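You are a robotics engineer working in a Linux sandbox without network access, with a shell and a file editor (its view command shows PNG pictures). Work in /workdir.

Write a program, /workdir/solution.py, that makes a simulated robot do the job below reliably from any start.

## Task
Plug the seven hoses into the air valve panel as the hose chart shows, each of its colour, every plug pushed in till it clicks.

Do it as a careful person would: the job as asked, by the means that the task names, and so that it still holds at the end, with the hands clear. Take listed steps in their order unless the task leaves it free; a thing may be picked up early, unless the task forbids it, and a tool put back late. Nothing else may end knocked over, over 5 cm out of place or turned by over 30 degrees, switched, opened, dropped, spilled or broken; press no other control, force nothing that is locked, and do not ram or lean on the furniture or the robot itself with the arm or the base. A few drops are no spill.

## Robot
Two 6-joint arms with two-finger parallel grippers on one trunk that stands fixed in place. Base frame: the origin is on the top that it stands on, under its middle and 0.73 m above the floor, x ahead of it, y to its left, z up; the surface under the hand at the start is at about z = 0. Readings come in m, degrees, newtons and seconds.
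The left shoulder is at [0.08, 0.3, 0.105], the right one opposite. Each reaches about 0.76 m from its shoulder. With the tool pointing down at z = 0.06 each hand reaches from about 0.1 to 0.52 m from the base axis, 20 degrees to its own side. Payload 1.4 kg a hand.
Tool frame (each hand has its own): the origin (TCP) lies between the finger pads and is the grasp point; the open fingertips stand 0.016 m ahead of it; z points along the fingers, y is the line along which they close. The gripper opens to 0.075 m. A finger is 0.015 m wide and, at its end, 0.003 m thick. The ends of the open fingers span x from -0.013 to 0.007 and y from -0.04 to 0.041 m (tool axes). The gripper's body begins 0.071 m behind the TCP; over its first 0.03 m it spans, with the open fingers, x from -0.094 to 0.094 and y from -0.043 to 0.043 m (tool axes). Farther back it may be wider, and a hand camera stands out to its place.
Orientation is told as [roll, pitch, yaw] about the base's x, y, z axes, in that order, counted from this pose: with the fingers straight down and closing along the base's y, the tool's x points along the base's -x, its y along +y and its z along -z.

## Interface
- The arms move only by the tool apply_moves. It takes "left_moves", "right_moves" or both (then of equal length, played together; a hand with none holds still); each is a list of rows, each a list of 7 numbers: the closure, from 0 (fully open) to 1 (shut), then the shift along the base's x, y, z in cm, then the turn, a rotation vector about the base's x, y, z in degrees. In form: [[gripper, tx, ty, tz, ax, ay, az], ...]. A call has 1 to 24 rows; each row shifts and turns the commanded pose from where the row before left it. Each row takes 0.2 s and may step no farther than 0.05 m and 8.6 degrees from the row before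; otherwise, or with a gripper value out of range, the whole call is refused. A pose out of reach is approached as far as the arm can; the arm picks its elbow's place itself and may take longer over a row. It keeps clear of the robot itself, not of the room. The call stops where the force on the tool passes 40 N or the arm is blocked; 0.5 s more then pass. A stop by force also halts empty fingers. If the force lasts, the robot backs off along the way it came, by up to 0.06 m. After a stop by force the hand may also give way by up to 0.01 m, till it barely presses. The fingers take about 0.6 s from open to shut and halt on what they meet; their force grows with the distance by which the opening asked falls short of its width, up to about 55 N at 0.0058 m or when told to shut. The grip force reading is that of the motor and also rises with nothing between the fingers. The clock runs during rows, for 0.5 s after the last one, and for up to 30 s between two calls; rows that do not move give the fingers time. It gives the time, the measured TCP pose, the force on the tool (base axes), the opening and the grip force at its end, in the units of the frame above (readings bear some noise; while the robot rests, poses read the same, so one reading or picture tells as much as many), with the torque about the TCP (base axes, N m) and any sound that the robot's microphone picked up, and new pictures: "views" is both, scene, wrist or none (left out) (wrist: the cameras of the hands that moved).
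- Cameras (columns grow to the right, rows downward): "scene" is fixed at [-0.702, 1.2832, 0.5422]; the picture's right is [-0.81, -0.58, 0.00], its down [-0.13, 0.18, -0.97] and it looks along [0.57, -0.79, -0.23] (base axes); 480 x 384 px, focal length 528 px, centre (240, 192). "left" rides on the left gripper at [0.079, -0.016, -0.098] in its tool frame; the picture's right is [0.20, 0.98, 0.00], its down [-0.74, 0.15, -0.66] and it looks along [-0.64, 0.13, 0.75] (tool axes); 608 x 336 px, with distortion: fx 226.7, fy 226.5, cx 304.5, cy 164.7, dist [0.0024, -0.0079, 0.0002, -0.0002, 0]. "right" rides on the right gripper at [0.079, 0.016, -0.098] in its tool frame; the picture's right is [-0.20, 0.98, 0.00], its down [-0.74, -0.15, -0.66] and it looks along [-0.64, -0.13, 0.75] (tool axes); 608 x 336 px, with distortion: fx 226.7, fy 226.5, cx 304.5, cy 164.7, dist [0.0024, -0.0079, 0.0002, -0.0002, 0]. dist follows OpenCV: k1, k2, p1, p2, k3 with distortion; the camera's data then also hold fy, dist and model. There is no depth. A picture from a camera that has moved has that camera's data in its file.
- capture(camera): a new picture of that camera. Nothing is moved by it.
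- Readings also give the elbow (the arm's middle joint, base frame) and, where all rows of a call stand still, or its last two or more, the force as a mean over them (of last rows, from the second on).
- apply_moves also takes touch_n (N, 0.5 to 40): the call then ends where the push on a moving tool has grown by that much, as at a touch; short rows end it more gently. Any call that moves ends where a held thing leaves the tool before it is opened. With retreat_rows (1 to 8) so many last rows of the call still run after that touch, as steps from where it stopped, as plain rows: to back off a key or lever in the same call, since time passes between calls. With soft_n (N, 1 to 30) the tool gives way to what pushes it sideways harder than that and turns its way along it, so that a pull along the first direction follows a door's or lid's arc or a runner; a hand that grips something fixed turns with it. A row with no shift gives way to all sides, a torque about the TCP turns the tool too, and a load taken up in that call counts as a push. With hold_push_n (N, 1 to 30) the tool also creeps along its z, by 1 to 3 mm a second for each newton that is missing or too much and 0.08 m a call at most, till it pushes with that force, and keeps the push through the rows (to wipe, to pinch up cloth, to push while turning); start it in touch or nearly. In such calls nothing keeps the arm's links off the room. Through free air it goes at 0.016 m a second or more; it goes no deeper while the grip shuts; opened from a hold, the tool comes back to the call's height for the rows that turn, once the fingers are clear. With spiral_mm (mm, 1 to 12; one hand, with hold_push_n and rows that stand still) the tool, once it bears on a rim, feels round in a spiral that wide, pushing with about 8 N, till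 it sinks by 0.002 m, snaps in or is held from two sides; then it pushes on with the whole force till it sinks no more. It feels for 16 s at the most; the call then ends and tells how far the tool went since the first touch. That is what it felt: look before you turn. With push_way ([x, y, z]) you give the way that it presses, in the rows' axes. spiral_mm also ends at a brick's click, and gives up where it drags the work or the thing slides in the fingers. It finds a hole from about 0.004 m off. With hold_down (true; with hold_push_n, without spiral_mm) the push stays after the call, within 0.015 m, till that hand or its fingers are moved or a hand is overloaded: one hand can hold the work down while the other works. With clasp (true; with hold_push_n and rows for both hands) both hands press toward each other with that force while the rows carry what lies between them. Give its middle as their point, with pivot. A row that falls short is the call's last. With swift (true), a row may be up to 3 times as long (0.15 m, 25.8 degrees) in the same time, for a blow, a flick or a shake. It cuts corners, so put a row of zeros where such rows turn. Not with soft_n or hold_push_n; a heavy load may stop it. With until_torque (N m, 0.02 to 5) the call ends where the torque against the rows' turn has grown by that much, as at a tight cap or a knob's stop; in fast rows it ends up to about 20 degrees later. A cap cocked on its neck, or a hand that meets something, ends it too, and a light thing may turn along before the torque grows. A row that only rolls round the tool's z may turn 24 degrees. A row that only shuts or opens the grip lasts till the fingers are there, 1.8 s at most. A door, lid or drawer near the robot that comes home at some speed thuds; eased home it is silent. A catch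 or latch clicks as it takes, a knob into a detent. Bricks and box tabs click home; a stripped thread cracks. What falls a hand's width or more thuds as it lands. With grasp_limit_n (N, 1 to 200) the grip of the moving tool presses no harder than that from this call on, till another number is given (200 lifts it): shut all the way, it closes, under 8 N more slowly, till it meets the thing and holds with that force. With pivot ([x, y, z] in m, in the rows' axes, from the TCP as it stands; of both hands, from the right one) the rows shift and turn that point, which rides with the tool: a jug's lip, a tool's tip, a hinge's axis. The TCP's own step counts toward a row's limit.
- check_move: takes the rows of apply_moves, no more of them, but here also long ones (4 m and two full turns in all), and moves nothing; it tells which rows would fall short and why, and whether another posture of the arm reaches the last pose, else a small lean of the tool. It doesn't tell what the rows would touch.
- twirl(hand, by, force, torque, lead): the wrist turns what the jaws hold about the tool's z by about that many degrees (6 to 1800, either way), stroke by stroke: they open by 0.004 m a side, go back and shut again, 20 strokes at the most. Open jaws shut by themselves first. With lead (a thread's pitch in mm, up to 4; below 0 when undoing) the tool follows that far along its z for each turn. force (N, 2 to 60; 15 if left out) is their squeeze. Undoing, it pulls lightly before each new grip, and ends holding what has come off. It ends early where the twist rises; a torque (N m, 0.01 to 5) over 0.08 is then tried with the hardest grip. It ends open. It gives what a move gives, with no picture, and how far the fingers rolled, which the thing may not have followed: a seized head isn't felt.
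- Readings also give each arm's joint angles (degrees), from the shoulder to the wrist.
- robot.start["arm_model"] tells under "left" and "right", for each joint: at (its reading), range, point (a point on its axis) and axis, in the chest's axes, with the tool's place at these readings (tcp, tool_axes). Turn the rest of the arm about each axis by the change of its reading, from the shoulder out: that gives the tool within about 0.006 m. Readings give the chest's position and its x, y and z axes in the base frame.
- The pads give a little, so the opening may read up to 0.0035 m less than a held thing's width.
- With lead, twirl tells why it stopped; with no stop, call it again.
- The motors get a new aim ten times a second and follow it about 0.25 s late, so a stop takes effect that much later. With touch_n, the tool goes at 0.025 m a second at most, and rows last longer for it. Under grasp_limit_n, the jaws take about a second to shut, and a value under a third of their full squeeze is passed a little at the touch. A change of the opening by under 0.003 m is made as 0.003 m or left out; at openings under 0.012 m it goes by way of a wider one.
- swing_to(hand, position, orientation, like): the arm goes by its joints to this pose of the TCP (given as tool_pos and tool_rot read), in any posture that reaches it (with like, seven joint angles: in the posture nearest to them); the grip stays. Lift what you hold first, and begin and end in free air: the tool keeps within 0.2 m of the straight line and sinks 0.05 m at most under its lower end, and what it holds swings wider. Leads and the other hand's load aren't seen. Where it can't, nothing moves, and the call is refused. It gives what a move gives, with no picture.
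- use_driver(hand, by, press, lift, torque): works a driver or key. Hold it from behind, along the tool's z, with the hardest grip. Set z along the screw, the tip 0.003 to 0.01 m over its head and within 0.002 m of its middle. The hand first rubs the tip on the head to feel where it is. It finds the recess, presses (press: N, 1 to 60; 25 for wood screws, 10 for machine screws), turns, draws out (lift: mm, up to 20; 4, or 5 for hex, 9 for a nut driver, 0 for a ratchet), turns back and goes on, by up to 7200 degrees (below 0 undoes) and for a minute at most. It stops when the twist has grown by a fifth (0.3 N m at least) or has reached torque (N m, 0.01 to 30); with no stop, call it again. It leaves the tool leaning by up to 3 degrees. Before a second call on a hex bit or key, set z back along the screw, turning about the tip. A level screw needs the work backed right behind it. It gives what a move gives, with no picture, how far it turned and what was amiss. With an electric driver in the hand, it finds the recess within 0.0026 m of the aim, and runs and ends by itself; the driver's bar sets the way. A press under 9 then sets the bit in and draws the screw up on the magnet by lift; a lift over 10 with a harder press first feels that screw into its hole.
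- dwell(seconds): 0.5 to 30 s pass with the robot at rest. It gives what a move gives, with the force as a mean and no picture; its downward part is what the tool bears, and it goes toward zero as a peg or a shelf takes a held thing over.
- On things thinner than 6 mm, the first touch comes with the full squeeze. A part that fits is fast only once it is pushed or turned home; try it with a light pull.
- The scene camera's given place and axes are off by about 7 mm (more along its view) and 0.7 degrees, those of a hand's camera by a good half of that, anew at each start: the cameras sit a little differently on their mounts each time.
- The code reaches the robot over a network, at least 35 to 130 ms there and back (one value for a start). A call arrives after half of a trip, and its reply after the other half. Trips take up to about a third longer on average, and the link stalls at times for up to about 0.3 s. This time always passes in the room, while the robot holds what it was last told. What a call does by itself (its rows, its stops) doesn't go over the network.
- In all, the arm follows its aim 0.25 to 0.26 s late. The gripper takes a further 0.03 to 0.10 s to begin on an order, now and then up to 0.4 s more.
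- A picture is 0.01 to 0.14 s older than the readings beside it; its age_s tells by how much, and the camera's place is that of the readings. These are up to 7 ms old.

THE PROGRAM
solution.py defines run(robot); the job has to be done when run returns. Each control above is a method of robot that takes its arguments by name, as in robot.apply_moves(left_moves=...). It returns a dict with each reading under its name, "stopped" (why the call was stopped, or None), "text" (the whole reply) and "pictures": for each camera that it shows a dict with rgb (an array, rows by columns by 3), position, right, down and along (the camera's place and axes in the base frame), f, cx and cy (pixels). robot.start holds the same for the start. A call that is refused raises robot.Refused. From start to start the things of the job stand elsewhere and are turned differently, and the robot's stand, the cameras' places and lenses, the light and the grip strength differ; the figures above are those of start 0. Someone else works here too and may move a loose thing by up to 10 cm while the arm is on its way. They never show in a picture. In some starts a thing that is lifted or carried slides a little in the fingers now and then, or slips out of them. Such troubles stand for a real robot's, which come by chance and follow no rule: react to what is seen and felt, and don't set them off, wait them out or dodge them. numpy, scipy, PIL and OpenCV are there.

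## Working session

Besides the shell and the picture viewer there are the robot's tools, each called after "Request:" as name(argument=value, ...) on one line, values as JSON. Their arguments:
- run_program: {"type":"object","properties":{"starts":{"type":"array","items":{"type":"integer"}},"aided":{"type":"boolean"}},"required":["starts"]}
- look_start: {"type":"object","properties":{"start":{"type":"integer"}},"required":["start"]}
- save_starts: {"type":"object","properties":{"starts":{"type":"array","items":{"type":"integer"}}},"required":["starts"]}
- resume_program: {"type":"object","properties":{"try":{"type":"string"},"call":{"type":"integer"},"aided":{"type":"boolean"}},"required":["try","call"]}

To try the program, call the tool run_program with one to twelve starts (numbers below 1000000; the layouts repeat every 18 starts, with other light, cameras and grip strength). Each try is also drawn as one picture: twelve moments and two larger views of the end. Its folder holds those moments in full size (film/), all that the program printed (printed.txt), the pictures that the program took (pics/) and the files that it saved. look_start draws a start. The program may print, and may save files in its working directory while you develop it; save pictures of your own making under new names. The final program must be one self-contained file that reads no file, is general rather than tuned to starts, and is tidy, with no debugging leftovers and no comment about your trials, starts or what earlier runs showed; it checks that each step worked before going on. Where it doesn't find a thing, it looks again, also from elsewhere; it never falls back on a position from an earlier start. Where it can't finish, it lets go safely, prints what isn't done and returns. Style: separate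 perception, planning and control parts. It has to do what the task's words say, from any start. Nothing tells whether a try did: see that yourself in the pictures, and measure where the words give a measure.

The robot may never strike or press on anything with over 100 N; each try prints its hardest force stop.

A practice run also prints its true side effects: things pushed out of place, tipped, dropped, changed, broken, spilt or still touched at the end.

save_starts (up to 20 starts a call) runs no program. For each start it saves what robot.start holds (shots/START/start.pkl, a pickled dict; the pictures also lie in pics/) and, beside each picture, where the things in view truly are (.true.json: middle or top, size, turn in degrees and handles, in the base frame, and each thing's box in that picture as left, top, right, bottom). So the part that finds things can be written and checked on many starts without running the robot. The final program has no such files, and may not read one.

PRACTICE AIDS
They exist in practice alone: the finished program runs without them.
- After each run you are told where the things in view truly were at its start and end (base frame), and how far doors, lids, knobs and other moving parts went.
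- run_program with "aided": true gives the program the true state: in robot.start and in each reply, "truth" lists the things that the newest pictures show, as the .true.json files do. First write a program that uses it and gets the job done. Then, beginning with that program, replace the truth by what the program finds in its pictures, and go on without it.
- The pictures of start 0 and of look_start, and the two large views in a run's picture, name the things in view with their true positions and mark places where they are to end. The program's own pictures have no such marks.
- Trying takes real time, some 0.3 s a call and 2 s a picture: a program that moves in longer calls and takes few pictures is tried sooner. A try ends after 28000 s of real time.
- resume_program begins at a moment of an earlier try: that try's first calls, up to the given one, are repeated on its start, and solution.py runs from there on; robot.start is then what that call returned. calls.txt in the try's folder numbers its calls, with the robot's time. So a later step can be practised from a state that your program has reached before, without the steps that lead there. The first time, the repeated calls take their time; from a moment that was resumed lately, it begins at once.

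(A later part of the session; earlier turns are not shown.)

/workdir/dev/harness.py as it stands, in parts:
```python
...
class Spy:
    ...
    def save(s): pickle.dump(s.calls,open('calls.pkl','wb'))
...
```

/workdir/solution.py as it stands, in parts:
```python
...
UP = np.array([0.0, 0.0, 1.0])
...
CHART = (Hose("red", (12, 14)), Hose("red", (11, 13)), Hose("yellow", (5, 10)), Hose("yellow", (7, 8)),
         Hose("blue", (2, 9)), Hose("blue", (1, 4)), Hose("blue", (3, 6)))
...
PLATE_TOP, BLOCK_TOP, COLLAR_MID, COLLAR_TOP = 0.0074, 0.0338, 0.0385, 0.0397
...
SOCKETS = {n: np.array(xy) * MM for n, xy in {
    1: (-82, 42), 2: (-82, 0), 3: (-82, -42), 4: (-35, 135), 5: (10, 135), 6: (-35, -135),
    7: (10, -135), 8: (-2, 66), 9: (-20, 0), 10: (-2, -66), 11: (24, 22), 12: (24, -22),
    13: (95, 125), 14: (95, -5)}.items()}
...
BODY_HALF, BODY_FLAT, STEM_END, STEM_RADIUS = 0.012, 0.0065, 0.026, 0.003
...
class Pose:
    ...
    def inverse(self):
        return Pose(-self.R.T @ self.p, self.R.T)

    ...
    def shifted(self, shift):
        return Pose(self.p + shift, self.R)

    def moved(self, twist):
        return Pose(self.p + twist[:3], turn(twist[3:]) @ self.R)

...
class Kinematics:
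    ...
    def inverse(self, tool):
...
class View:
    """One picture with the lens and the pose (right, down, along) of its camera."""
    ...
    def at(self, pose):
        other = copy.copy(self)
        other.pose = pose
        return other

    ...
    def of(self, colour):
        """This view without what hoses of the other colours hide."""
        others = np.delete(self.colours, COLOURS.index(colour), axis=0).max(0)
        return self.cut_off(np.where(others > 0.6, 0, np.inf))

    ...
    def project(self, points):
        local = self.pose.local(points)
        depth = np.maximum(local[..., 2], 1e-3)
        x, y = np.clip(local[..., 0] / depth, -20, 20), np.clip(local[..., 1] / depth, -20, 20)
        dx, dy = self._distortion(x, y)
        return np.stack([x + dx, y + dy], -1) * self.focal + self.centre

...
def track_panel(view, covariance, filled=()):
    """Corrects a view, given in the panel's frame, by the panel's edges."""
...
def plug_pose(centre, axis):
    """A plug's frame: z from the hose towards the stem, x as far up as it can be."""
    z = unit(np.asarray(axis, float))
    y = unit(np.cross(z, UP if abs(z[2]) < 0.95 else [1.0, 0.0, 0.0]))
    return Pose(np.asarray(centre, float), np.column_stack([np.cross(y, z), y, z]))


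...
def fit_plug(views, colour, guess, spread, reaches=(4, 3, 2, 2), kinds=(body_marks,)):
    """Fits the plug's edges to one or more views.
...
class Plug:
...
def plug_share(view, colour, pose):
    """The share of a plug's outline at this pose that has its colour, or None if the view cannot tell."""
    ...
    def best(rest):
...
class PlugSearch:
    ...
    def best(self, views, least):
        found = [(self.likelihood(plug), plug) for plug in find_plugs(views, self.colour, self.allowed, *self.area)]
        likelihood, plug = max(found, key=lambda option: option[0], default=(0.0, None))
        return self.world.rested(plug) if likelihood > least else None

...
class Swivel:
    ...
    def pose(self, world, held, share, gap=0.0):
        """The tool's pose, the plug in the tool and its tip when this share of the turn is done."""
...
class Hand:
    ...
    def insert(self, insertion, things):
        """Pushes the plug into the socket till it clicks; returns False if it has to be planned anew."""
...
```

```bash
cd /workdir; sed -n 147,186p src/c_track.py; sed -n 14,57p src/d_plug.py; grep -n "def seat" -A6 src/e_world.py; grep -n "def mouth" -A4 src/e_world.py; grep -n "^SOCKETS" -A6 src/a_model.py; grep -n "def to_inspect" -A28 src/*.py | cut -d- -f3- ; cat runs/045_start130/pics/746_right.json | head -c 700; ls runs/045_start130/pics/*.png | tail -12; tail -25 runs/045_start130/calls.txt | tr '\n' ';'
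```

```text
def track_panel(view, covariance, filled=()):
    """Corrects a view, given in the panel's frame, by the panel's edges."""
    covered = (view.colours.max(0) > 0.5) | (view.horizon == 0)
    view = view.cut_off(np.where(cv2.dilate(covered.astype(np.uint8), np.ones((5, 5), np.uint8)), 0, np.inf))

    def outline(current):
        points, tangents, outward = panel_outline(current.pose.p, filled)
        keep = current.shows(points)
        return points[keep], tangents[keep], outward[keep]

    distance = max(np.linalg.norm(view.pose.p), 0.12)
    spread = math.sqrt(np.trace(covariance[:3, :3]) / distance ** 2 + np.trace(covariance[3:, 3:]))
    shift_reach = int(min(2 * spread * view.focal[0], 36))
    reaches = (8, 6, 4, 3, 2, 2) if shift_reach > 12 else (4, 3, 2, 2)
    return fit_camera(view, view.grey, outline, covariance, reaches, 7.0, shift_reach)


def search_panel(view):
    """The panel's likeliest x, y and yaw in one view, with a score, by its light blocks on the dark plate."""
    cell, corner, shape, half = 0.004, np.array([-0.1, -0.75]), (230, 375), 56
    level = grid(corner[0] + cell * np.arange(shape[0]), corner[1] + cell * np.arange(shape[1]), [BLOCK_TOP])
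    light = view.sample(np.log(view.grey + 10), level).reshape(shape)
    shown = view.shows(level).reshape(shape).astype(np.float32)
    mean = cv2.GaussianBlur(light * shown, (0, 0), 8) / (cv2.GaussianBlur(shown, (0, 0), 8) + 1e-3)
    light = np.clip(light - mean, -0.2, 0.2) * shown
    offsets = grid(*[cell * np.arange(-half, half + 1)] * 2, [0.0])
    holes = cKDTree(np.vstack([*SOCKETS.values(), BUTTONS]))
    best = (0.0, None)
    for yaw in np.radians(np.arange(-32, 33, 4)):
        local = offsets @ turn(UP * yaw)
        inside = box_distance(local, np.c_[np.vstack([PLATE, BLOCKS]), [[-1, 1]] * (len(BLOCKS) + 1)]) < 0
        bright = inside[:, 1:].any(1) & (holes.query(local[:, :2])[0] > 0.008)
        pattern = (bright - bright[inside[:, 0]].mean()) * inside[:, 0]
        scores = cv2.matchTemplate(light, pattern.reshape(2 * half + 1, -1).astype(np.float32), cv2.TM_CCORR)
        if scores.max() > best[0]:
            place = corner + cell * (np.array(np.unravel_index(scores.argmax(), scores.shape)) + half)
            best = (float(scores.max()), np.r_[place, yaw])
    return best


def plug_outline(view, pose):
    """Points (in the plug's frame) on the outline of its coloured part, with tangents and normals."""
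    corners = np.vstack([OCTAGON * radius + UP * z for radius, z in BODY_RINGS])
    pixels = view.project(pose.apply(corners))
    hull = cv2.convexHull(pixels.astype(np.float32), returnPoints=False)[:, 0]
    points, tangents = [], []
    for a, b in zip(hull, np.roll(hull, -1)):
        count = int(np.linalg.norm(corners[b] - corners[a]) / 0.0018 + 0.5)
        points += [corners[a] + (corners[b] - corners[a]) * (k + 0.5) / count for k in range(count)]
        tangents += [unit(corners[b] - corners[a])] * count
    points, tangents = np.reshape(points, (-1, 3)), np.reshape(tangents, (-1, 3))
    eye = pose.local(view.pose.p)
    aside = unit(np.cross(UP, eye))
    front = points[:, 2] > 0
    clear = np.abs(points @ aside) > np.where(front, (STEM_RADIUS + 0.0006) * (eye[2] > -0.2 * np.linalg.norm(eye)),
                                              CONE_RADII[0] + 0.0006)
    points, tangents = points[clear], tangents[clear]
    outward = points.copy()
    if abs(unit(eye)[2]) < 0.6:
        for sign in (-1, 1):
            root, end = sign * aside * CONE_RADII[0] - UP * BODY_HALF, sign * aside * CONE_RADII[1] + UP * CONE_END
            cone = root + np.outer((0.5, 0.65, 0.8), end - root)
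            points, tangents = np.vstack([points, cone]), np.vstack([tangents, [unit(end - root)] * 3])
            outward = np.vstack([outward, [sign * aside] * 3])
    return points, tangents, outward


def colour_midpoints(view, pixels, normals):
    """How far along each normal the colour is half way between those on both sides of an edge."""
    steps = np.arange(-2, 2.01, 0.5)
    line = (pixels[:, None] + steps[:, None] * normals[:, None]).astype(np.float32)
    profile = cv2.remap(view.rgb, line[..., 0], line[..., 1], cv2.INTER_LINEAR,
                        borderMode=cv2.BORDER_REPLICATE).astype(float)
    across = profile[:, -1] - profile[:, 0]
    share = ((profile - profile[:, :1]) * across[:, None]).sum(2) / ((across ** 2).sum(1)[:, None] + 1)
    return np.clip(2.25 - 0.5 * np.clip(share, 0, 1).sum(1), -1, 1)


def body_marks(view, colour, pose):
    """The outline of the coloured part, its inward directions, and the image that rises that way."""
    points, tangents, outward = plug_outline(view, pose)
    return points, tangents, -outward, view.colours[COLOURS.index(colour)], 0.1


66:    def seat(self, socket):
67-        return plug_pose(self.mouth(socket) + UP * BODY_HALF, -UP)
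68-
69-    def note(self, plug):
70-        """Enters a loose plug in place of what was known there; returns whether it is new."""
71-        twins = [other for other in self.loose(plug.colour) if np.linalg.norm(other.pose.p - plug.pose.p) < 0.015]
72-        self.forget(*twins)
59:    def mouth(self, socket):
60-        return self.calibration.panel.apply(np.r_[SOCKETS[socket], COLLAR_TOP])
61-
62-    def outlet(self, socket):
63-        """Where the hose leaves a plug that is seated in this socket."""
45:SOCKETS = {n: np.array(xy) * MM for n, xy in {
46-    1: (-82, 42), 2: (-82, 0), 3: (-82, -42), 4: (-35, 135), 5: (10, 135), 6: (-35, -135),
47-    7: (10, -135), 8: (-2, 66), 9: (-20, 0), 10: (-2, -66), 11: (24, 22), 12: (24, -22),
48-    13: (95, 125), 14: (95, -5)}.items()}
49-# The sockets from which a hose reaches well out over the table, with what it costs if a plug only waits there.
50-OUTER_SOCKETS = {1: 5.5, 2: 5.5, 3: 5.5, 4: 3.5, 5: 3.0, 6: 3.5, 7: 3.0, 13: 3.0}
51-BUTTONS = np.array([(-79, 132), (-79, -132)]) * MM
src/f_plan.py:111:    def to_inspect(self, points, views, q, soft, near=0.2):
        """The pose that shows these points from near by and from a new side."""
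        shown, rays = self.sight(points)
        gains = shown * np.minimum(1, near / np.linalg.norm(rays, axis=2)) ** 2
        for view in views:
            parallax = np.linalg.norm(unit(rays) - unit(points - view.pose.p), axis=2)
            gains *= np.where(view.shows(points), np.minimum(1, parallax / 0.8), 1)
        panel, boxes = self.world.calibration.panel, panel_boxes(tuple(self.world.seated))
        boxes = boxes[box_distance(panel.local(points), boxes).min(0, initial=1.0) > 0]
        for k in np.nonzero(gains.any(1))[0]:
            gains[k] *= first_hit(boxes, panel.local(self.eyes[k]), rays[k] @ panel.R) > 0.98
        return self.best(gains.sum(1), q, soft)


# How a hose leaves a held plug: on which side of the tool's x, and, if known, by how many degrees
# about the plug's axis the way that it curls is turned from the fingers' closing line.
Trail = collections.namedtuple("Trail", "outlet curl")


@dataclass
class Grasp:
    """A way to take a plug: with which hand, along which line, from what opening, and how it then lies in the tool."""
    side: str
    plug: Plug
    closing: np.ndarray
    opening: float
    held: Pose
    trail: Trail

{"position": [0.1387, 0.0431, 0.2157], "right": [-0.2065, 0.9156, 0.3449], "down": [0.5951, -0.1624, 0.7872], "along": [0.7767, 0.3678, -0.5113], "f": 226.7, "cx": 304.5, "cy": 164.7, "fy": 226.5, "dist": [0.0024, -0.0079, 0.0002, -0.0002, 0], "model": "radial", "age_s": 0.112}runs/045_start130/pics/695_right.png
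runs/045_start130/pics/705_right.png
runs/045_start130/pics/707_right.png
runs/045_start130/pics/710_right.png
runs/045_start130/pics/712_right.png
runs/045_start130/pics/717_right.png
runs/045_start130/pics/724_right.png
runs/045_start130/pics/726_right.png
runs/045_start130/pics/729_right.png
runs/045_start130/pics/732_right.png
runs/045_start130/pics/743_right.png
runs/045_start130/pics/746_right.png
670 1160.3 s capture;671 1163.7 s apply_moves;672 1163.7 s capture;673 1164.8 s apply_moves;674 1166.2 s apply_moves;675 1166.3 s capture;676 1167.4 s apply_moves;677 1168.4 s apply_moves;678 1168.5 s capture;679 1169.5 s apply_moves;680 1170.5 s apply_moves;681 1171.9 s apply_moves;682 1173.3 s apply_moves;683 1175.5 s apply_moves;684 1176.7 s apply_moves;685 1177.7 s apply_moves;686 1180.1 s apply_moves;687 1182.8 s apply_moves;688 1182.9 s capture;689 1188.5 s apply_moves;690 1189.5 s apply_moves;691 1189.5 s capture;692 1190.8 s apply_moves;693 1196.3 s apply_moves;694 1197.1 s apply_moves;
```

```bash
cd /workdir; cat > dev/t53.py <<'E'
import sys,glob,json,pickle,os
os.environ['OMP_NUM_THREADS']='1'; os.environ['OPENBLAS_NUM_THREADS']='1'
sys.path.insert(0,'/workdir')
from solution import *
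from PIL import Image
PY={0:-.08,11:-.08,9:-.03,15:.07,17:.07,5:.12,13:.22,16:.27,10:-.28}
COL={n:h.colour for h in CHART for n in h.sockets}
def load(f,st):
    j=json.load(open(f[:-3]+'json')); j['rgb']=np.array(Image.open(f).convert('RGB')); v=View(j)
    panel=Pose(np.array([0.315 if st%18==16 else .365,PY.get(st%18,.02),0]),np.eye(3))
    v=v.at(panel.inverse()@v.pose); best=None
    cov=np.diag(np.r_[[0.006]*3,[0.04]*3]**2)
    for k in range(10):
        s=np.r_[np.zeros(3),np.random.RandomState(k).randn(3)*0.04*(k>0)]
        w=v.at(v.pose.moved(s)); t,_,m=track_panel(w,cov,tuple(SOCKETS)); w=w.at(w.pose.moved(t))
        t,_,m=track_panel(w,cov*0.05,tuple(SOCKETS)); w=w.at(w.pose.moved(t))
        if best is None or m.sum()>best[0]: best=(m.sum(),m.mean(),w)
        if m.mean()>0.7 and m.sum()>80: break
    return best
for st in map(int,sys.argv[1:]):
    out=[]
    for f in sorted(glob.glob('runs/045_start%d/pics/*.png'%st),key=lambda f:int(os.path.basename(f).split('_')[0]))[-5:]:
        n,m,w=load(f,st); print(st,os.path.basename(f),n,round(m,2),flush=True)
        out.append((os.path.basename(f),n,m,w))
    pickle.dump(out,open('dev/end_%d.pkl'%st,'wb'))
E
time (python3 dev/t53.py 130 127 128 129 131 126 & python3 dev/t53.py 140 132 133 135 136 138; wait) 2>&1 | sort | awk '{printf "%s; ", $0} END{print ""}'; for s in 127 128 129 130 131 132 133 135 136 138 140; do tail -22 runs/045_start$s/calls.txt | awk '{printf "%s", substr($4,1,1)} END{print ""}'; done
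```

```text
126 2099_left.png 29 0.88; 126 2101_left.png 31 0.63; 126 2103_left.png 29 0.85; 126 2105_left.png 29 0.85; 126 2107_left.png 31 0.89; 127 730_right.png 73 0.45; 127 733_right.png 64 0.39; 127 736_right.png 61 0.38; 127 746_right.png 115 0.7; 127 748_right.png 61 0.73; 128 733_right.png 74 0.72; 128 735_right.png 111 0.6; 128 739_right.png 110 0.79; 128 741_right.png 92 0.73; 128 744_left.png 46 0.77; 129 1321_right.png 55 0.9; 129 1324_right.png 49 0.79; 129 1327_right.png 51 0.93; 129 1335_right.png 118 0.78; 129 1337_right.png 82 0.69; 130 726_right.png 70 0.5; 130 729_right.png 73 0.51; 130 732_right.png 72 0.5; 130 743_right.png 117 0.71; 130 746_right.png 103 0.77; 131 807_left.png 104 0.85; 131 811_left.png 99 0.79; 131 814_left.png 103 0.82; 131 828_left.png 166 0.97; 131 830_left.png 62 0.65; 132 1048_right.png 82 0.51; 132 1052_right.png 79 0.48; 132 1058_right.png 58 0.37; 132 1075_right.png 83 0.74; 132 1077_right.png 101 0.76; 133 698_right.png 70 0.43; 133 702_right.png 69 0.43; 133 714_right.png 93 0.68; 133 716_right.png 115 0.82; 133 719_right.png 99 0.56; 135 922_right.png 57 0.59; 135 926_right.png 59 0.61; 135 929_right.png 53 0.56; 135 939_right.png 128 0.73; 135 941_right.png 114 0.86; 136 907_right.png 115 0.67; 136 909_right.png 100 0.82; 136 912_right.png 71 0.77; 136 915_right.png 51 0.54; 136 917_right.png 50 0.66; 138 881_right.png 69 0.53; 138 885_right.png 75 0.54; 138 894_right.png 105 0.71; 138 896_right.png 57 0.85; 138 899_right.png 129 0.71; 140 981_right.png 94 0.75; 140 984_right.png 93 0.68; 140 992_right.png 117 0.72; 140 995_right.png 106 0.79; 140 997_right.png 59 0.94; 
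caacaacaaaaaaaaacacaaa
aaaaaaaaacacaacacaacaa
cacaacaacaaaaaaacacaaa
aacaacaaaaaaaaacaacaaa
acaacaaaaaaaaaaaacacaa
caaaaaaaaaaaaaaaacacaa
acaaaaaaaaaaacacaacaaa
caaacaacaaaaaaaaacacaa
acaaaaaacacaacaacacaaa
acaaacaaaaaaaacacaacaa
aacaacaaaaaaacaacacaaa
real	0m17.033s
user	0m30.453s
sys	0m1.045s
```

```bash
cd /workdir; cat > dev/t54.py <<'E'
import sys,glob,json,pickle,os
os.environ['OMP_NUM_THREADS']='1'
sys.path.insert(0,'/workdir')
from solution import *
COL={n:h.colour for h in CHART for n in h.sockets}
def seat(n): return plug_pose(np.r_[SOCKETS[n],COLLAR_TOP+BODY_HALF],-UP)
for st in (127,128,129,130,131,132,133,135,136,138,140):
    for name,n,m,v in pickle.load(open('dev/end_%d.pkl'%st,'rb')):
        if n<55 or m<0.6: continue
        row=[]
        for s in sorted(SOCKETS):
            sh=plug_share(v,COL[s],seat(s))
            if sh is None or sh<0.55: row.append('     .   '); continue
            w=v.of(COL[s]); best=None
            for r0 in (0,0.003):
                p,sc=fit_plug([w],COL[s],seat(s).shifted(UP*r0),np.r_[0.0004,0.0004,0.003,0.03,0.03,0.001])
                if best is None or sc>best[1]: best=p,sc
            row.append('%5.1f/%2d '%((best[0].p[2]-seat(s).p[2])*1000,min(99,best[1]*100)))
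        print(st,name[:5],''.join(row))
E
time python3 dev/t54.py; python3 - <<'E'
from PIL import Image
a=[Image.open('/workdir/runs/045_start130/pics/%s_right.png'%n).resize((1216,672),Image.LANCZOS) for n in (743,746)]
o=Image.new('RGB',(1216,1344)); o.paste(a[0],(0,0)); o.paste(a[1],(0,672)); o.save('/workdir/v/a.png')
E
```

```text
127 746_r  -2.1/72  -2.4/62  -6.6/83  -2.4/82   3.4/64  -2.0/88  -2.3/80  -2.2/75      .    -2.1/66  -2.7/85  -3.4/79      .    -2.6/87 
127 748_r  -3.4/74  -1.5/81  -2.0/72  -2.8/85      .        .        .    -2.8/66  -1.7/60      .     1.8/71  -2.6/51  -1.8/91      .   
128 733_r  -2.3/81  -1.6/67  -1.8/79  -2.3/85   0.5/90      .        .    -3.8/85  -2.2/95  -0.2/79  -2.5/88      .    -2.7/95  -2.2/90 
128 739_r  -2.1/90  -2.7/83  -1.9/73  -2.5/85  -2.6/87  -1.4/74  -2.5/75  -3.3/81   0.7/42  -2.8/60      .        .        .        .   
128 741_r  -2.0/87  -2.6/64      .        .        .    -1.6/91      .        .        .    -2.6/85  -0.1/99      .        .    -2.2/96 
129 1321_      .        .        .        .        .    -5.9/18  -3.2/62      .        .    -0.5/63      .        .        .        .   
129 1335_  -3.2/71  -3.3/76  -2.7/83  -2.9/76  -2.7/86  -3.8/74  -3.1/73  -3.7/76  -3.4/88  -5.7/57      .    -2.7/80  -1.6/87  -3.2/78 
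129 1337_   2.5/71  -2.5/76      .    -2.0/74      .        .        .        .    -2.3/88   0.1/80  -2.3/66  -3.0/92      .    -3.0/95 
130 743_r  -3.0/54   3.0/68  -2.0/95      .    -3.3/81  -1.1/90  -2.7/76      .    -1.9/66  -3.0/71  -2.8/87      .        .    -2.4/93 
130 746_r  -1.9/85  -2.5/71   0.5/76  -2.1/95  -2.7/85      .    -2.2/83   4.8/62  -0.2/78   3.1/61      .    -3.1/75  -3.0/77      .   
131 807_l  -0.2/64   0.5/87  -0.1/85  -2.1/87      .        .    -2.4/57      .    -1.7/87  -2.7/77  -0.3/88  -2.0/75   1.0/85      .   
131 811_l   0.2/70   0.5/78   0.2/93  -1.7/68      .        .    -3.6/54      .    -1.7/93  -2.4/70      .        .        .        .   
131 814_l  -0.7/54   0.3/72   0.2/79  -1.8/65   0.8/85      .    -2.0/38      .    -1.4/89  -1.9/70      .    -2.2/78      .        .   
131 828_l  -2.1/83  -2.0/88  -2.1/76      .    -2.7/78  -3.1/95  -3.8/91  -2.8/83  -3.3/79  -3.5/83   3.3/87  -3.2/76      .        .   
131 830_l      .        .        .    -1.8/85  -3.0/76      .        .    -1.5/74      .        .        .        .    -2.2/67  -2.9/95 
132 1075_  -3.2/72  -1.8/81  -1.5/79   2.9/65      .        .        .        .    -1.9/90  -4.0/80  -2.7/95  -3.0/83  -2.8/97  -2.3/93 
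132 1077_  -1.1/83      .    -1.7/83  -2.2/97  -2.7/87   1.5/74  -2.6/80  -2.4/80      .        .        .        .    -1.8/83      .   
133 714_r  -3.0/64  -1.4/61  -3.2/92  -3.2/87      .    -2.5/90  -2.8/74      .     0.6/75      .        .        .    -3.3/81  -2.3/83 
133 716_r  -2.9/81  -2.3/73  -2.3/69  -2.6/97  -2.7/93  -3.3/80  -3.4/71  -4.2/71  -2.8/88   1.6/66  -2.7/95      .    -2.2/83  -1.7/78 
135 926_r      .    -1.1/59      .        .        .    -2.6/58      .        .     3.5/38  -2.6/81      .     0.7/74      .     0.4/54 
135 939_r  -3.1/95  -2.2/85  -3.5/93  -4.0/85      .        .        .    -3.5/83   0.3/57  -3.0/85      .    -2.9/95  -3.1/99  -2.3/73 
135 941_r      .        .        .        .    -2.0/99  -2.9/71  -3.8/88  -3.9/43  -3.2/80  -3.7/67  -3.6/91  -3.2/85  -1.9/99  -2.8/97 
136 907_r  -3.9/81  -5.9/61  -3.8/90      .        .    -4.2/74  -3.4/88      .        .    -4.1/97      .        .    -1.8/99      .   
136 909_r      .        .        .    -3.3/90  -3.6/78      .        .    -3.5/71  -2.5/66      .        .        .    -1.9/99      .   
136 912_r      .        .    -2.7/67      .        .    -2.9/83  -3.7/88  -3.9/63      .        .    -6.3/61      .        .    -4.6/85 
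138 894_r  -1.8/68  -2.2/54  -3.2/88  -2.3/76  -2.0/62  -2.5/90  -2.9/88  -3.2/83  -1.6/97  -3.5/90      .        .        .    -2.5/75 
138 896_r  -1.7/77  -1.7/64  -0.6/80  -2.1/79  -1.8/91      .        .    -2.1/80  -1.4/68      .        .     1.2/81      .        .   
138 899_r  -3.1/83  -3.3/78  -4.2/71  -3.4/86  -5.0/90  -3.6/79      .    -4.8/80  -2.7/45  -4.7/71   0.1/96      .    -2.9/80  -3.6/92 
140 981_r      .        .        .     2.1/64  -1.8/99      .    -1.3/69  -2.1/87      .    -2.2/62  -0.1/61  -2.0/80   1.5/50   2.1/58 
140 984_r  -1.1/56      .        .     1.2/56  -1.5/97      .    -1.6/54  -2.0/89      .    -2.1/66  -3.1/57  -2.2/76   1.5/50   2.2/52 
140 992_r  -0.7/72  -5.5/58  -2.3/71  -1.4/74   8.3/58  -2.4/95  -2.6/64      .        .    -2.7/59  -3.0/68  -2.8/89      .    -1.5/93 
140 995_r  -1.3/88  -2.3/66  -2.4/52  -2.2/87  -2.7/89      .        .    -3.1/56  -0.9/68  -2.4/58      .        .    -1.9/85      .   
140 997_r  -1.9/83  -2.5/73      .    -2.1/90  -2.5/69      .        .    -1.6/66      .        .        .        .        .        .   
real	0m5.230s
user	0m5.075s
sys	0m0.095s
```

View /workdir/v/a.png

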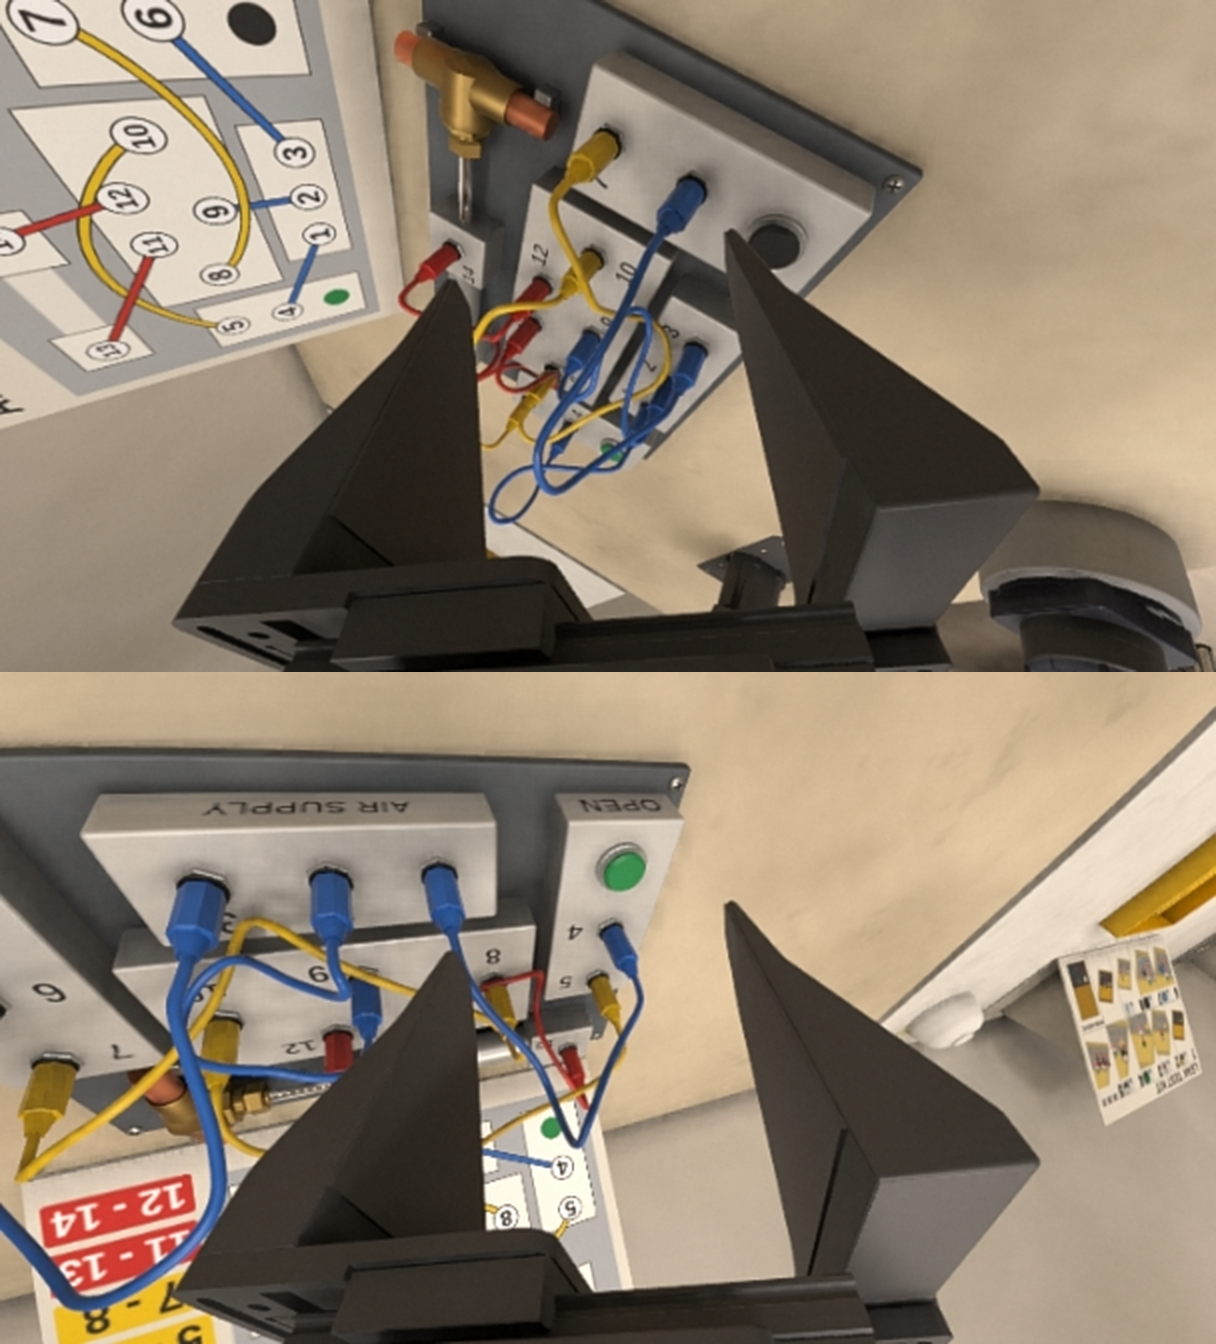

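```bash
cd /workdir; python3 - <<'E'
from PIL import Image, ImageDraw
def crop(f,box,s): 
    im=Image.open(f).convert('RGB').crop(box); return im.resize((im.width*s,im.height*s),Image.LANCZOS)
a=crop('runs/045_start130/pics/746_right.png',(215,130,305,215),7); b=crop('runs/045_start130/pics/743_right.png',(235,150,325,235),7)
o=Image.new('RGB',(1260,595)); o.paste(a,(0,0)); o.paste(b,(630,0)); o.save('v/a.png')
import pickle,sys,numpy as np
sys.path.insert(0,'.')
from solution import *
def sheet(items,out):
    o=Image.new('RGB',(1500,500*((len(items)+2)//3)))
    for k,(st,nm) in enumerate(items):
        v=[e[3] for e in pickle.load(open('dev/end_%d.pkl'%st,'rb')) if e[0].startswith(nm)][0]
        px=v.project(np.array([np.r_[SOCKETS[n],z] for n in SOCKETS for z in (0.04,0.09)])); c=(px.min(0)+px.max(0))/2; r=min(168,np.ptp(px,axis=0).max()/2+15)
        im=Image.fromarray(v.rgb).crop((int(c[0]-r),int(c[1]-r),int(c[0]+r),int(c[1]+r))).resize((500,500),Image.LANCZOS)
        ImageDraw.Draw(im).text((5,5),'%d %s'%(st,nm),fill=(0,255,0)); o.paste(im,(500*(k%3),500*(k//3)))
    o.save(out)
sheet([(127,'746'),(128,'733'),(129,'1335'),(131,'828'),(132,'1075'),(133,'716')],'v/b.png')
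sheet([(135,'939'),(135,'941'),(136,'907'),(138,'899'),(140,'992'),(140,'995')],'v/c.png')
COL={n:h.colour for h in CHART for n in h.sockets}
def seat(n): return plug_pose(np.r_[SOCKETS[n],COLLAR_TOP+BODY_HALF-0.0025],-UP)
print('rise over the usual seat, mm (best-matching view); sockets 1..14')
for st in (127,128,129,130,131,132,133,135,136,138,140):
    V=[v for _,n,m,v in pickle.load(open('dev/end_%d.pkl'%st,'rb')) if n>=55 and m>=0.6]; row=[]
    for s in sorted(SOCKETS):
        fits=[fit_plug([v.of(COL[s])],COL[s],seat(s).shifted(UP*r),np.r_[0.0004,0.0004,0.003,0.03,0.03,0.001]) for v in V if (plug_share(v,COL[s],seat(s)) or 0)>0.55 for r in (0,0.003)]
        if not fits: row.append('    .'); continue
        p,sc=max(fits,key=lambda f:f[1]); row.append('%5.1f'%((p.p[2]-seat(s).p[2])*1000))
    print(st,''.join(row))
E
cmp solution.py runs/045_start130/solution.py && echo same; grep -n -i "start [0-9]\|trial\|debug\|TODO\|earlier run\|layout [0-9]" solution.py; sed -n 1,30p solution.py
```

```text
rise over the usual seat, mm (best-matching view); sockets 1..14
127   0.1  0.1 -4.2 -0.4 -1.4  0.5 -0.1  0.3  0.7  0.1 -0.3 -1.0  0.6 -0.1
128   0.1 -0.2  0.5  0.1  3.4  0.8 -0.1 -1.5 -0.0 -0.2  2.0    . -0.3  0.1
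129  -0.9 -0.7 -0.7 -0.5 -0.3 -1.9 -0.7 -1.3 -1.1  2.3 -0.1 -0.7  1.0 -0.5
130   0.7 -0.2  0.4  0.4 -0.2  1.2  0.3  7.4  2.3 -0.6 -0.3 -0.7 -0.5  0.0
131   0.4  2.9  2.7  0.5  0.7 -0.6 -1.3 -0.4  0.7 -1.0  0.5  0.4  3.2 -2.1
132   1.3  0.4  0.9  0.3 -0.2 -0.0 -0.1 -0.0  0.4 -2.0 -0.4 -0.5 -0.4  0.1
133  -0.4 -0.1 -0.8 -0.2 -0.3  0.1 -0.5 -1.8 -0.5 -4.0 -0.4    .  0.1 -0.0
135  -1.1 -0.3 -0.9 -1.7  0.3 -0.6 -1.5 -1.3 -0.9 -0.5 -1.1 -0.6 -0.9 -0.4
136  -1.4 -3.9 -1.6 -0.8 -1.3 -0.8 -1.3 -1.1 -0.1 -1.8 -4.0 -1.2  0.6 -2.5
138  -1.8 -1.2 -0.8 -1.7  0.7 -0.2 -0.6 -0.7  0.8 -1.1    .  3.7 -0.6 -1.2
140   1.2 -0.4  0.2 -0.1  0.7 -0.0  0.6  0.3  1.8  0.3 -0.5 -0.4  0.4  1.0
same
"""Plugs the seven air hoses into the valve panel as the hose chart shows.

Parts: the known shapes, geometry, perception, planning, control and the job.
Lengths are in metres, joint angles in degrees, other angles in radians.
"""
import collections
import contextlib
import copy
import functools
import itertools
import math
from dataclasses import dataclass, replace

import cv2
import numpy as np
from scipy.ndimage import map_coordinates
from scipy.spatial import cKDTree
from scipy.spatial.transform import Rotation

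# ======================================================================================
# Known shapes
# ======================================================================================

MM = 0.001
UP = np.array([0.0, 0.0, 1.0])
SIDES = ("left", "right")

COLOURS = ("red", "yellow", "blue")
HOSE_LENGTHS = {"red": 0.27, "yellow": 0.33, "blue": 0.23}
# A hose curls to a U. With one plug seated, a long one lets the other lie where it is dragged, up to about
```

View /workdir/v/a.png

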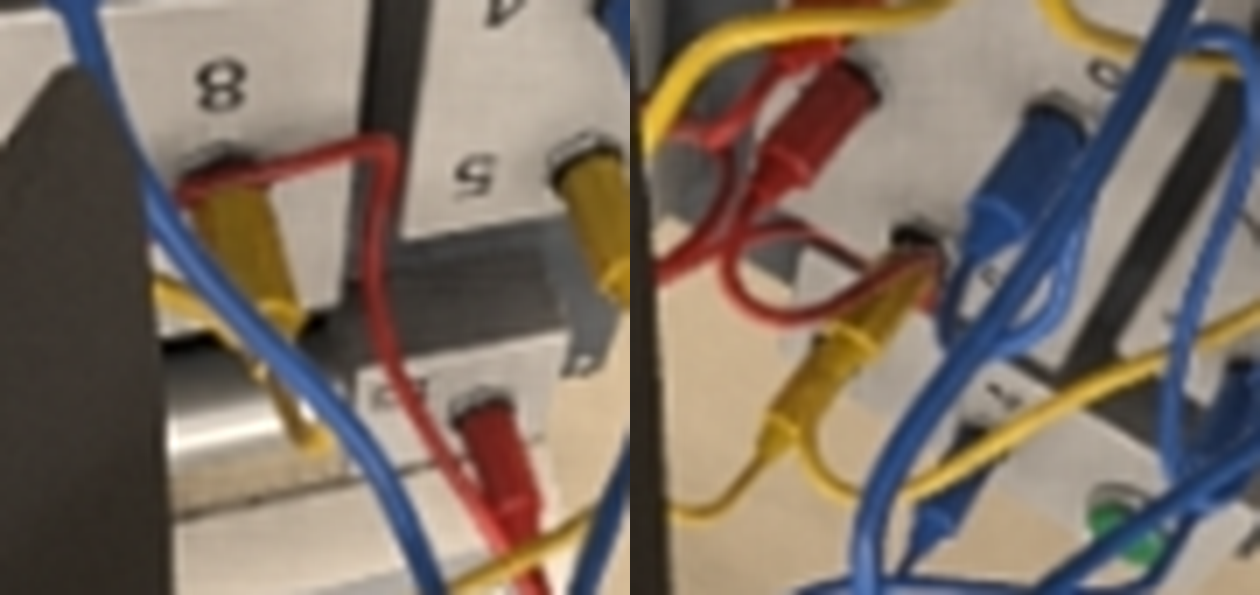

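View /workdir/v/b.png

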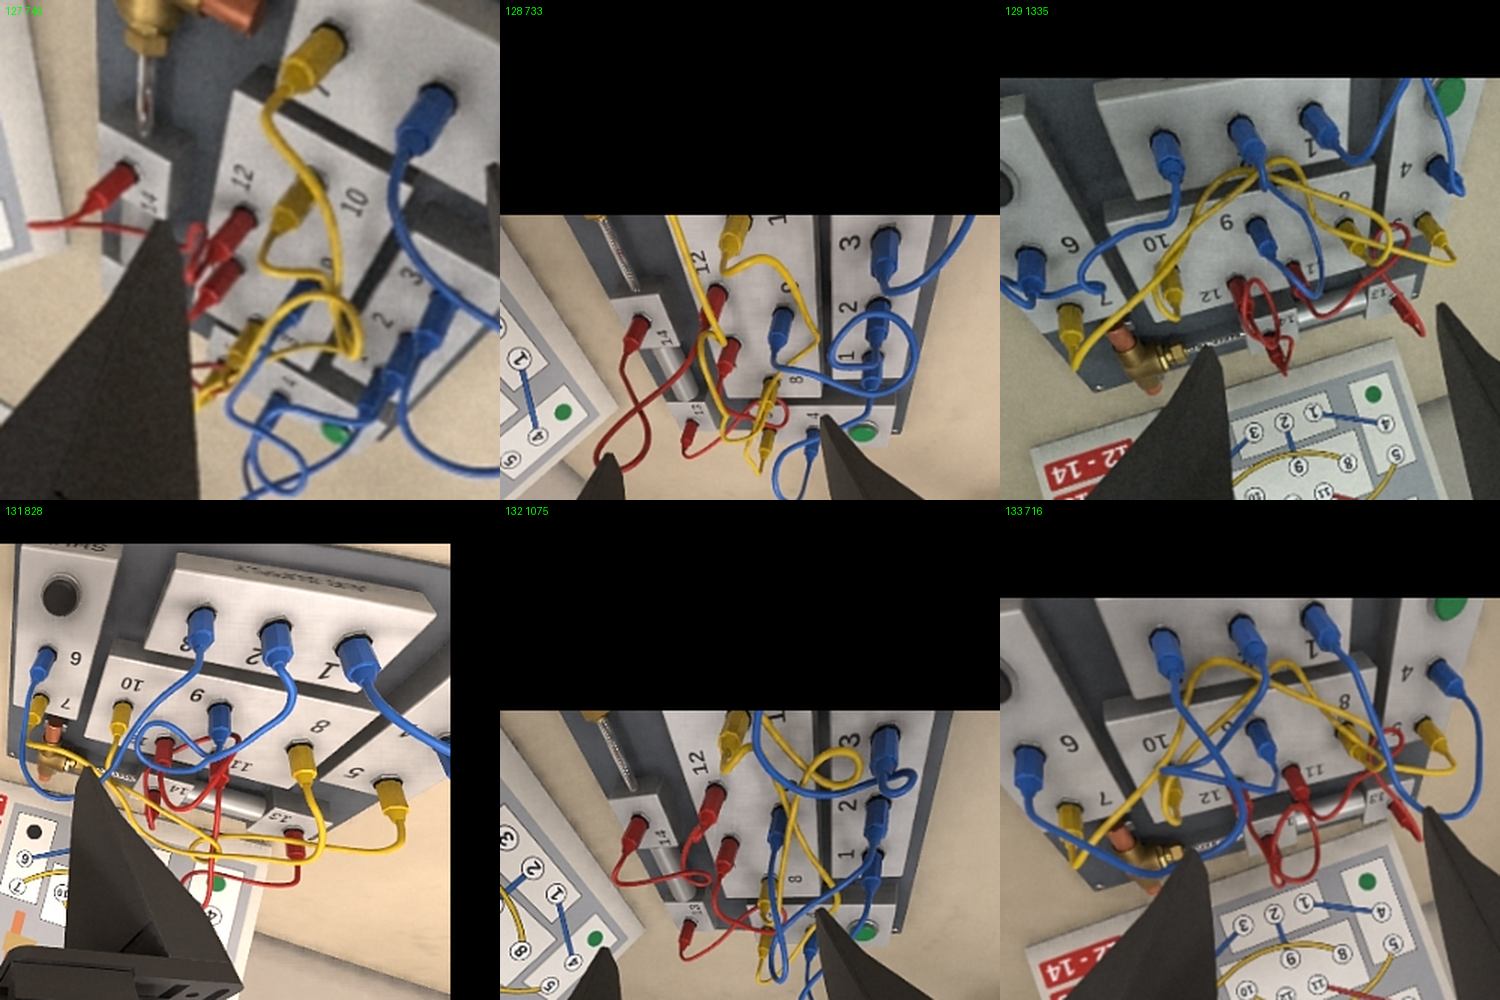

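View /workdir/v/c.png

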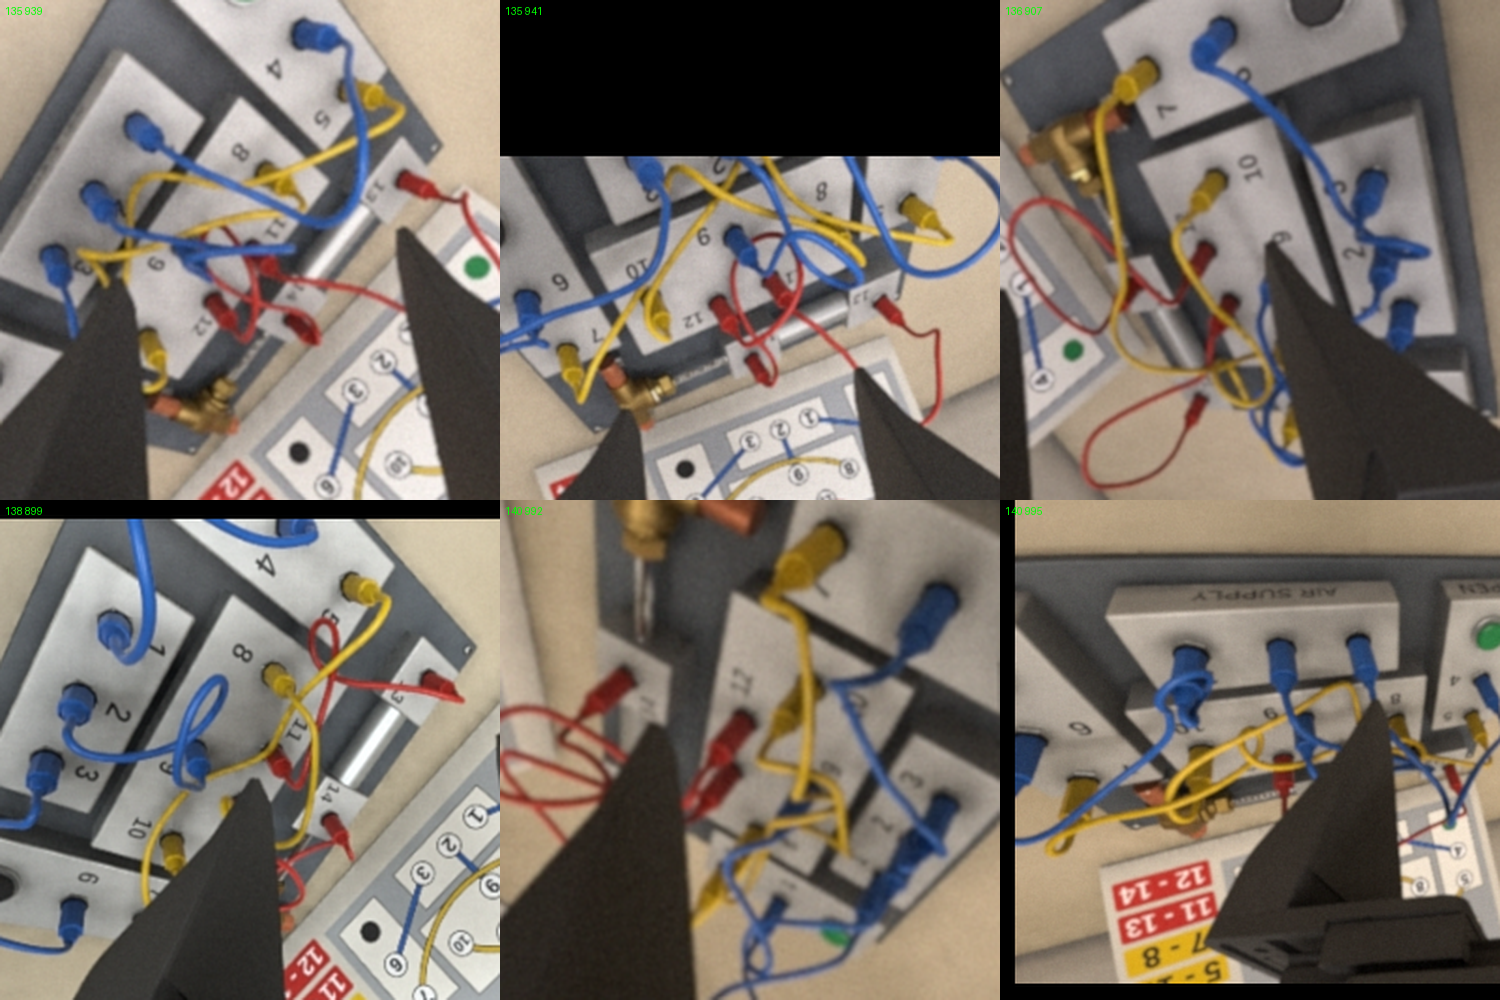

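View /workdir/runs/045_start126/film.png

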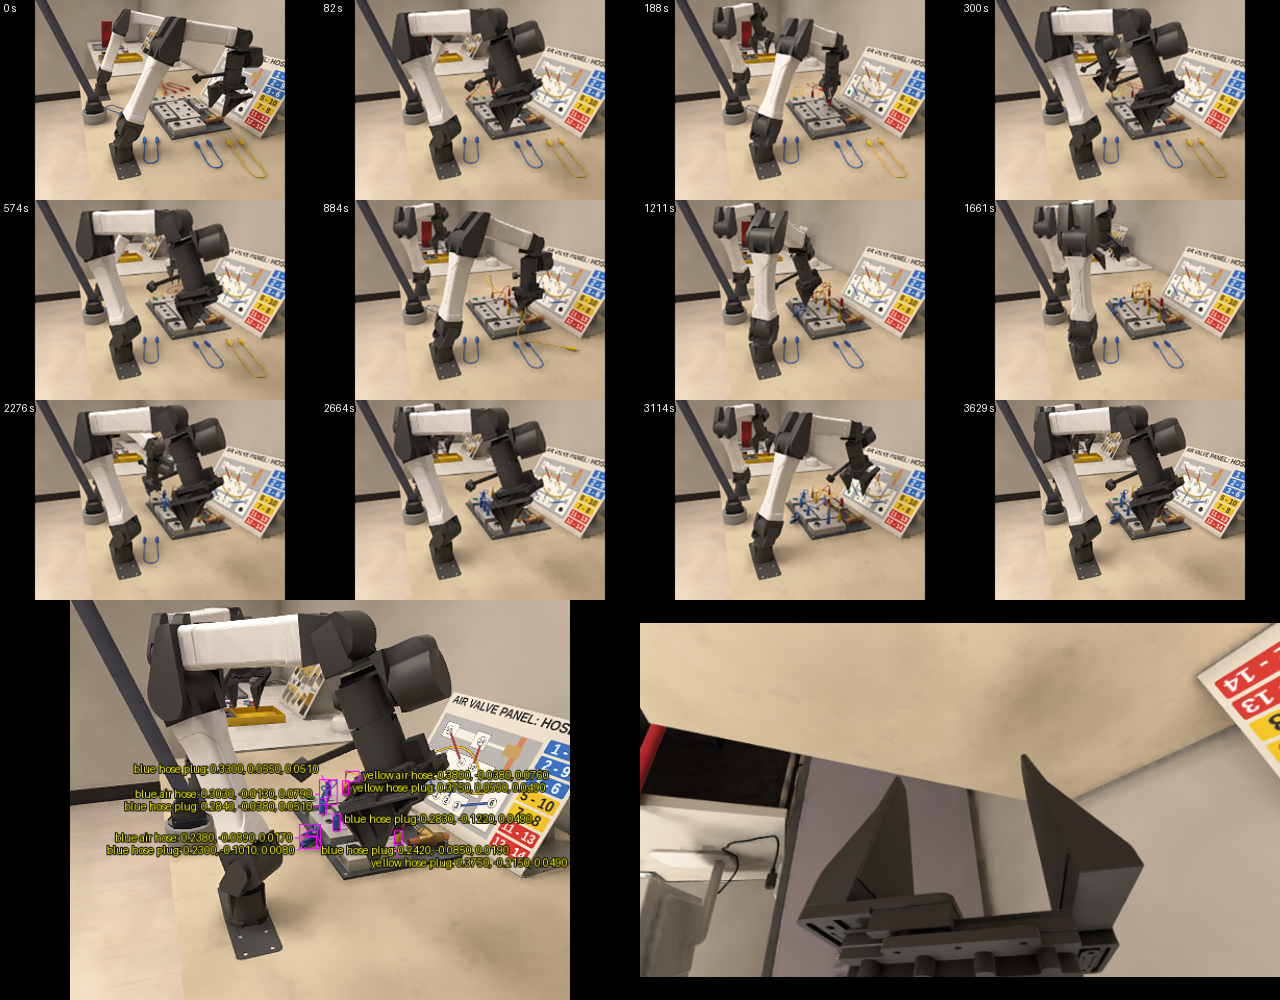

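```bash
cd /workdir; cat > dev/t55.py <<'E'
import sys
src=open('dev/t53.py').read().split('for st in map')[0]; exec(src)
from PIL import ImageDraw
def seat(n): return plug_pose(np.r_[SOCKETS[n],COLLAR_TOP+BODY_HALF-0.0025],-UP)
tiles=[]
for st,s,cnt in ((138,12,45),(140,1,8)):
    got=0
    for f in sorted(glob.glob('runs/045_start%d/pics/*.png'%st),key=lambda f:-int(os.path.basename(f).split('_')[0]))[:cnt]:
        if 'scene' in f: continue
        try: n,m,v=load(f,st)
        except Exception: continue
        if n<55 or m<0.6 or (plug_share(v,COL[s],seat(s)) or 0)<0.7: continue
        fits=[fit_plug([v.of(COL[s])],COL[s],seat(s).shifted(UP*r),np.r_[0.0004,0.0004,0.003,0.03,0.03,0.001]) for r in (0,0.003)]
        print(st,s,os.path.basename(f),[(round((p.p[2]-seat(s).p[2])*1000,1),round(sc,2)) for p,sc in fits],flush=True)
        c=v.project(seat(s).p); r=max(18,0.028*226/np.linalg.norm(v.pose.p-seat(s).p))
        im=Image.fromarray(v.rgb).crop((int(c[0]-r),int(c[1]-r),int(c[0]+r),int(c[1]+r))).resize((300,300),Image.LANCZOS)
        ImageDraw.Draw(im).text((5,5),'%d s%d %s'%(st,s,os.path.basename(f)),fill=(0,255,0)); tiles.append(im); got+=1
        if got==(6 if st==138 else 4): break
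o=Image.new('RGB',(1500,600))
for k,t in enumerate(tiles): o.paste(t,(300*(k%5),300*(k//5)))
o.save('v/a.png')
E
timeout 300 python3 dev/t55.py
```

```text
138 12 896_right.png [(np.float64(1.2), 0.53), (np.float64(3.7), 0.81)]
138 12 736_left.png [(np.float64(3.0), 0.53), (np.float64(3.5), 0.45)]
138 12 734_left.png [(np.float64(-0.2), 0.71), (np.float64(0.1), 0.71)]
138 12 726_left.png [(np.float64(0.5), 0.81), (np.float64(0.9), 0.78)]
140 1 995_right.png [(np.float64(1.0), 0.86), (np.float64(1.2), 0.88)]
140 1 992_right.png [(np.float64(1.6), 0.69), (np.float64(1.8), 0.73)]
140 1 974_right.png [(np.float64(3.7), 0.71), (np.float64(3.7), 0.69)]
<string>:17: RuntimeWarning: Mean of empty slice.
numpy/_core/_methods.py:144: RuntimeWarning: invalid value encountered in scalar divide
  ret = ret.dtype.type(ret / rcount)
<string>:18: RuntimeWarning: Mean of empty slice.
```

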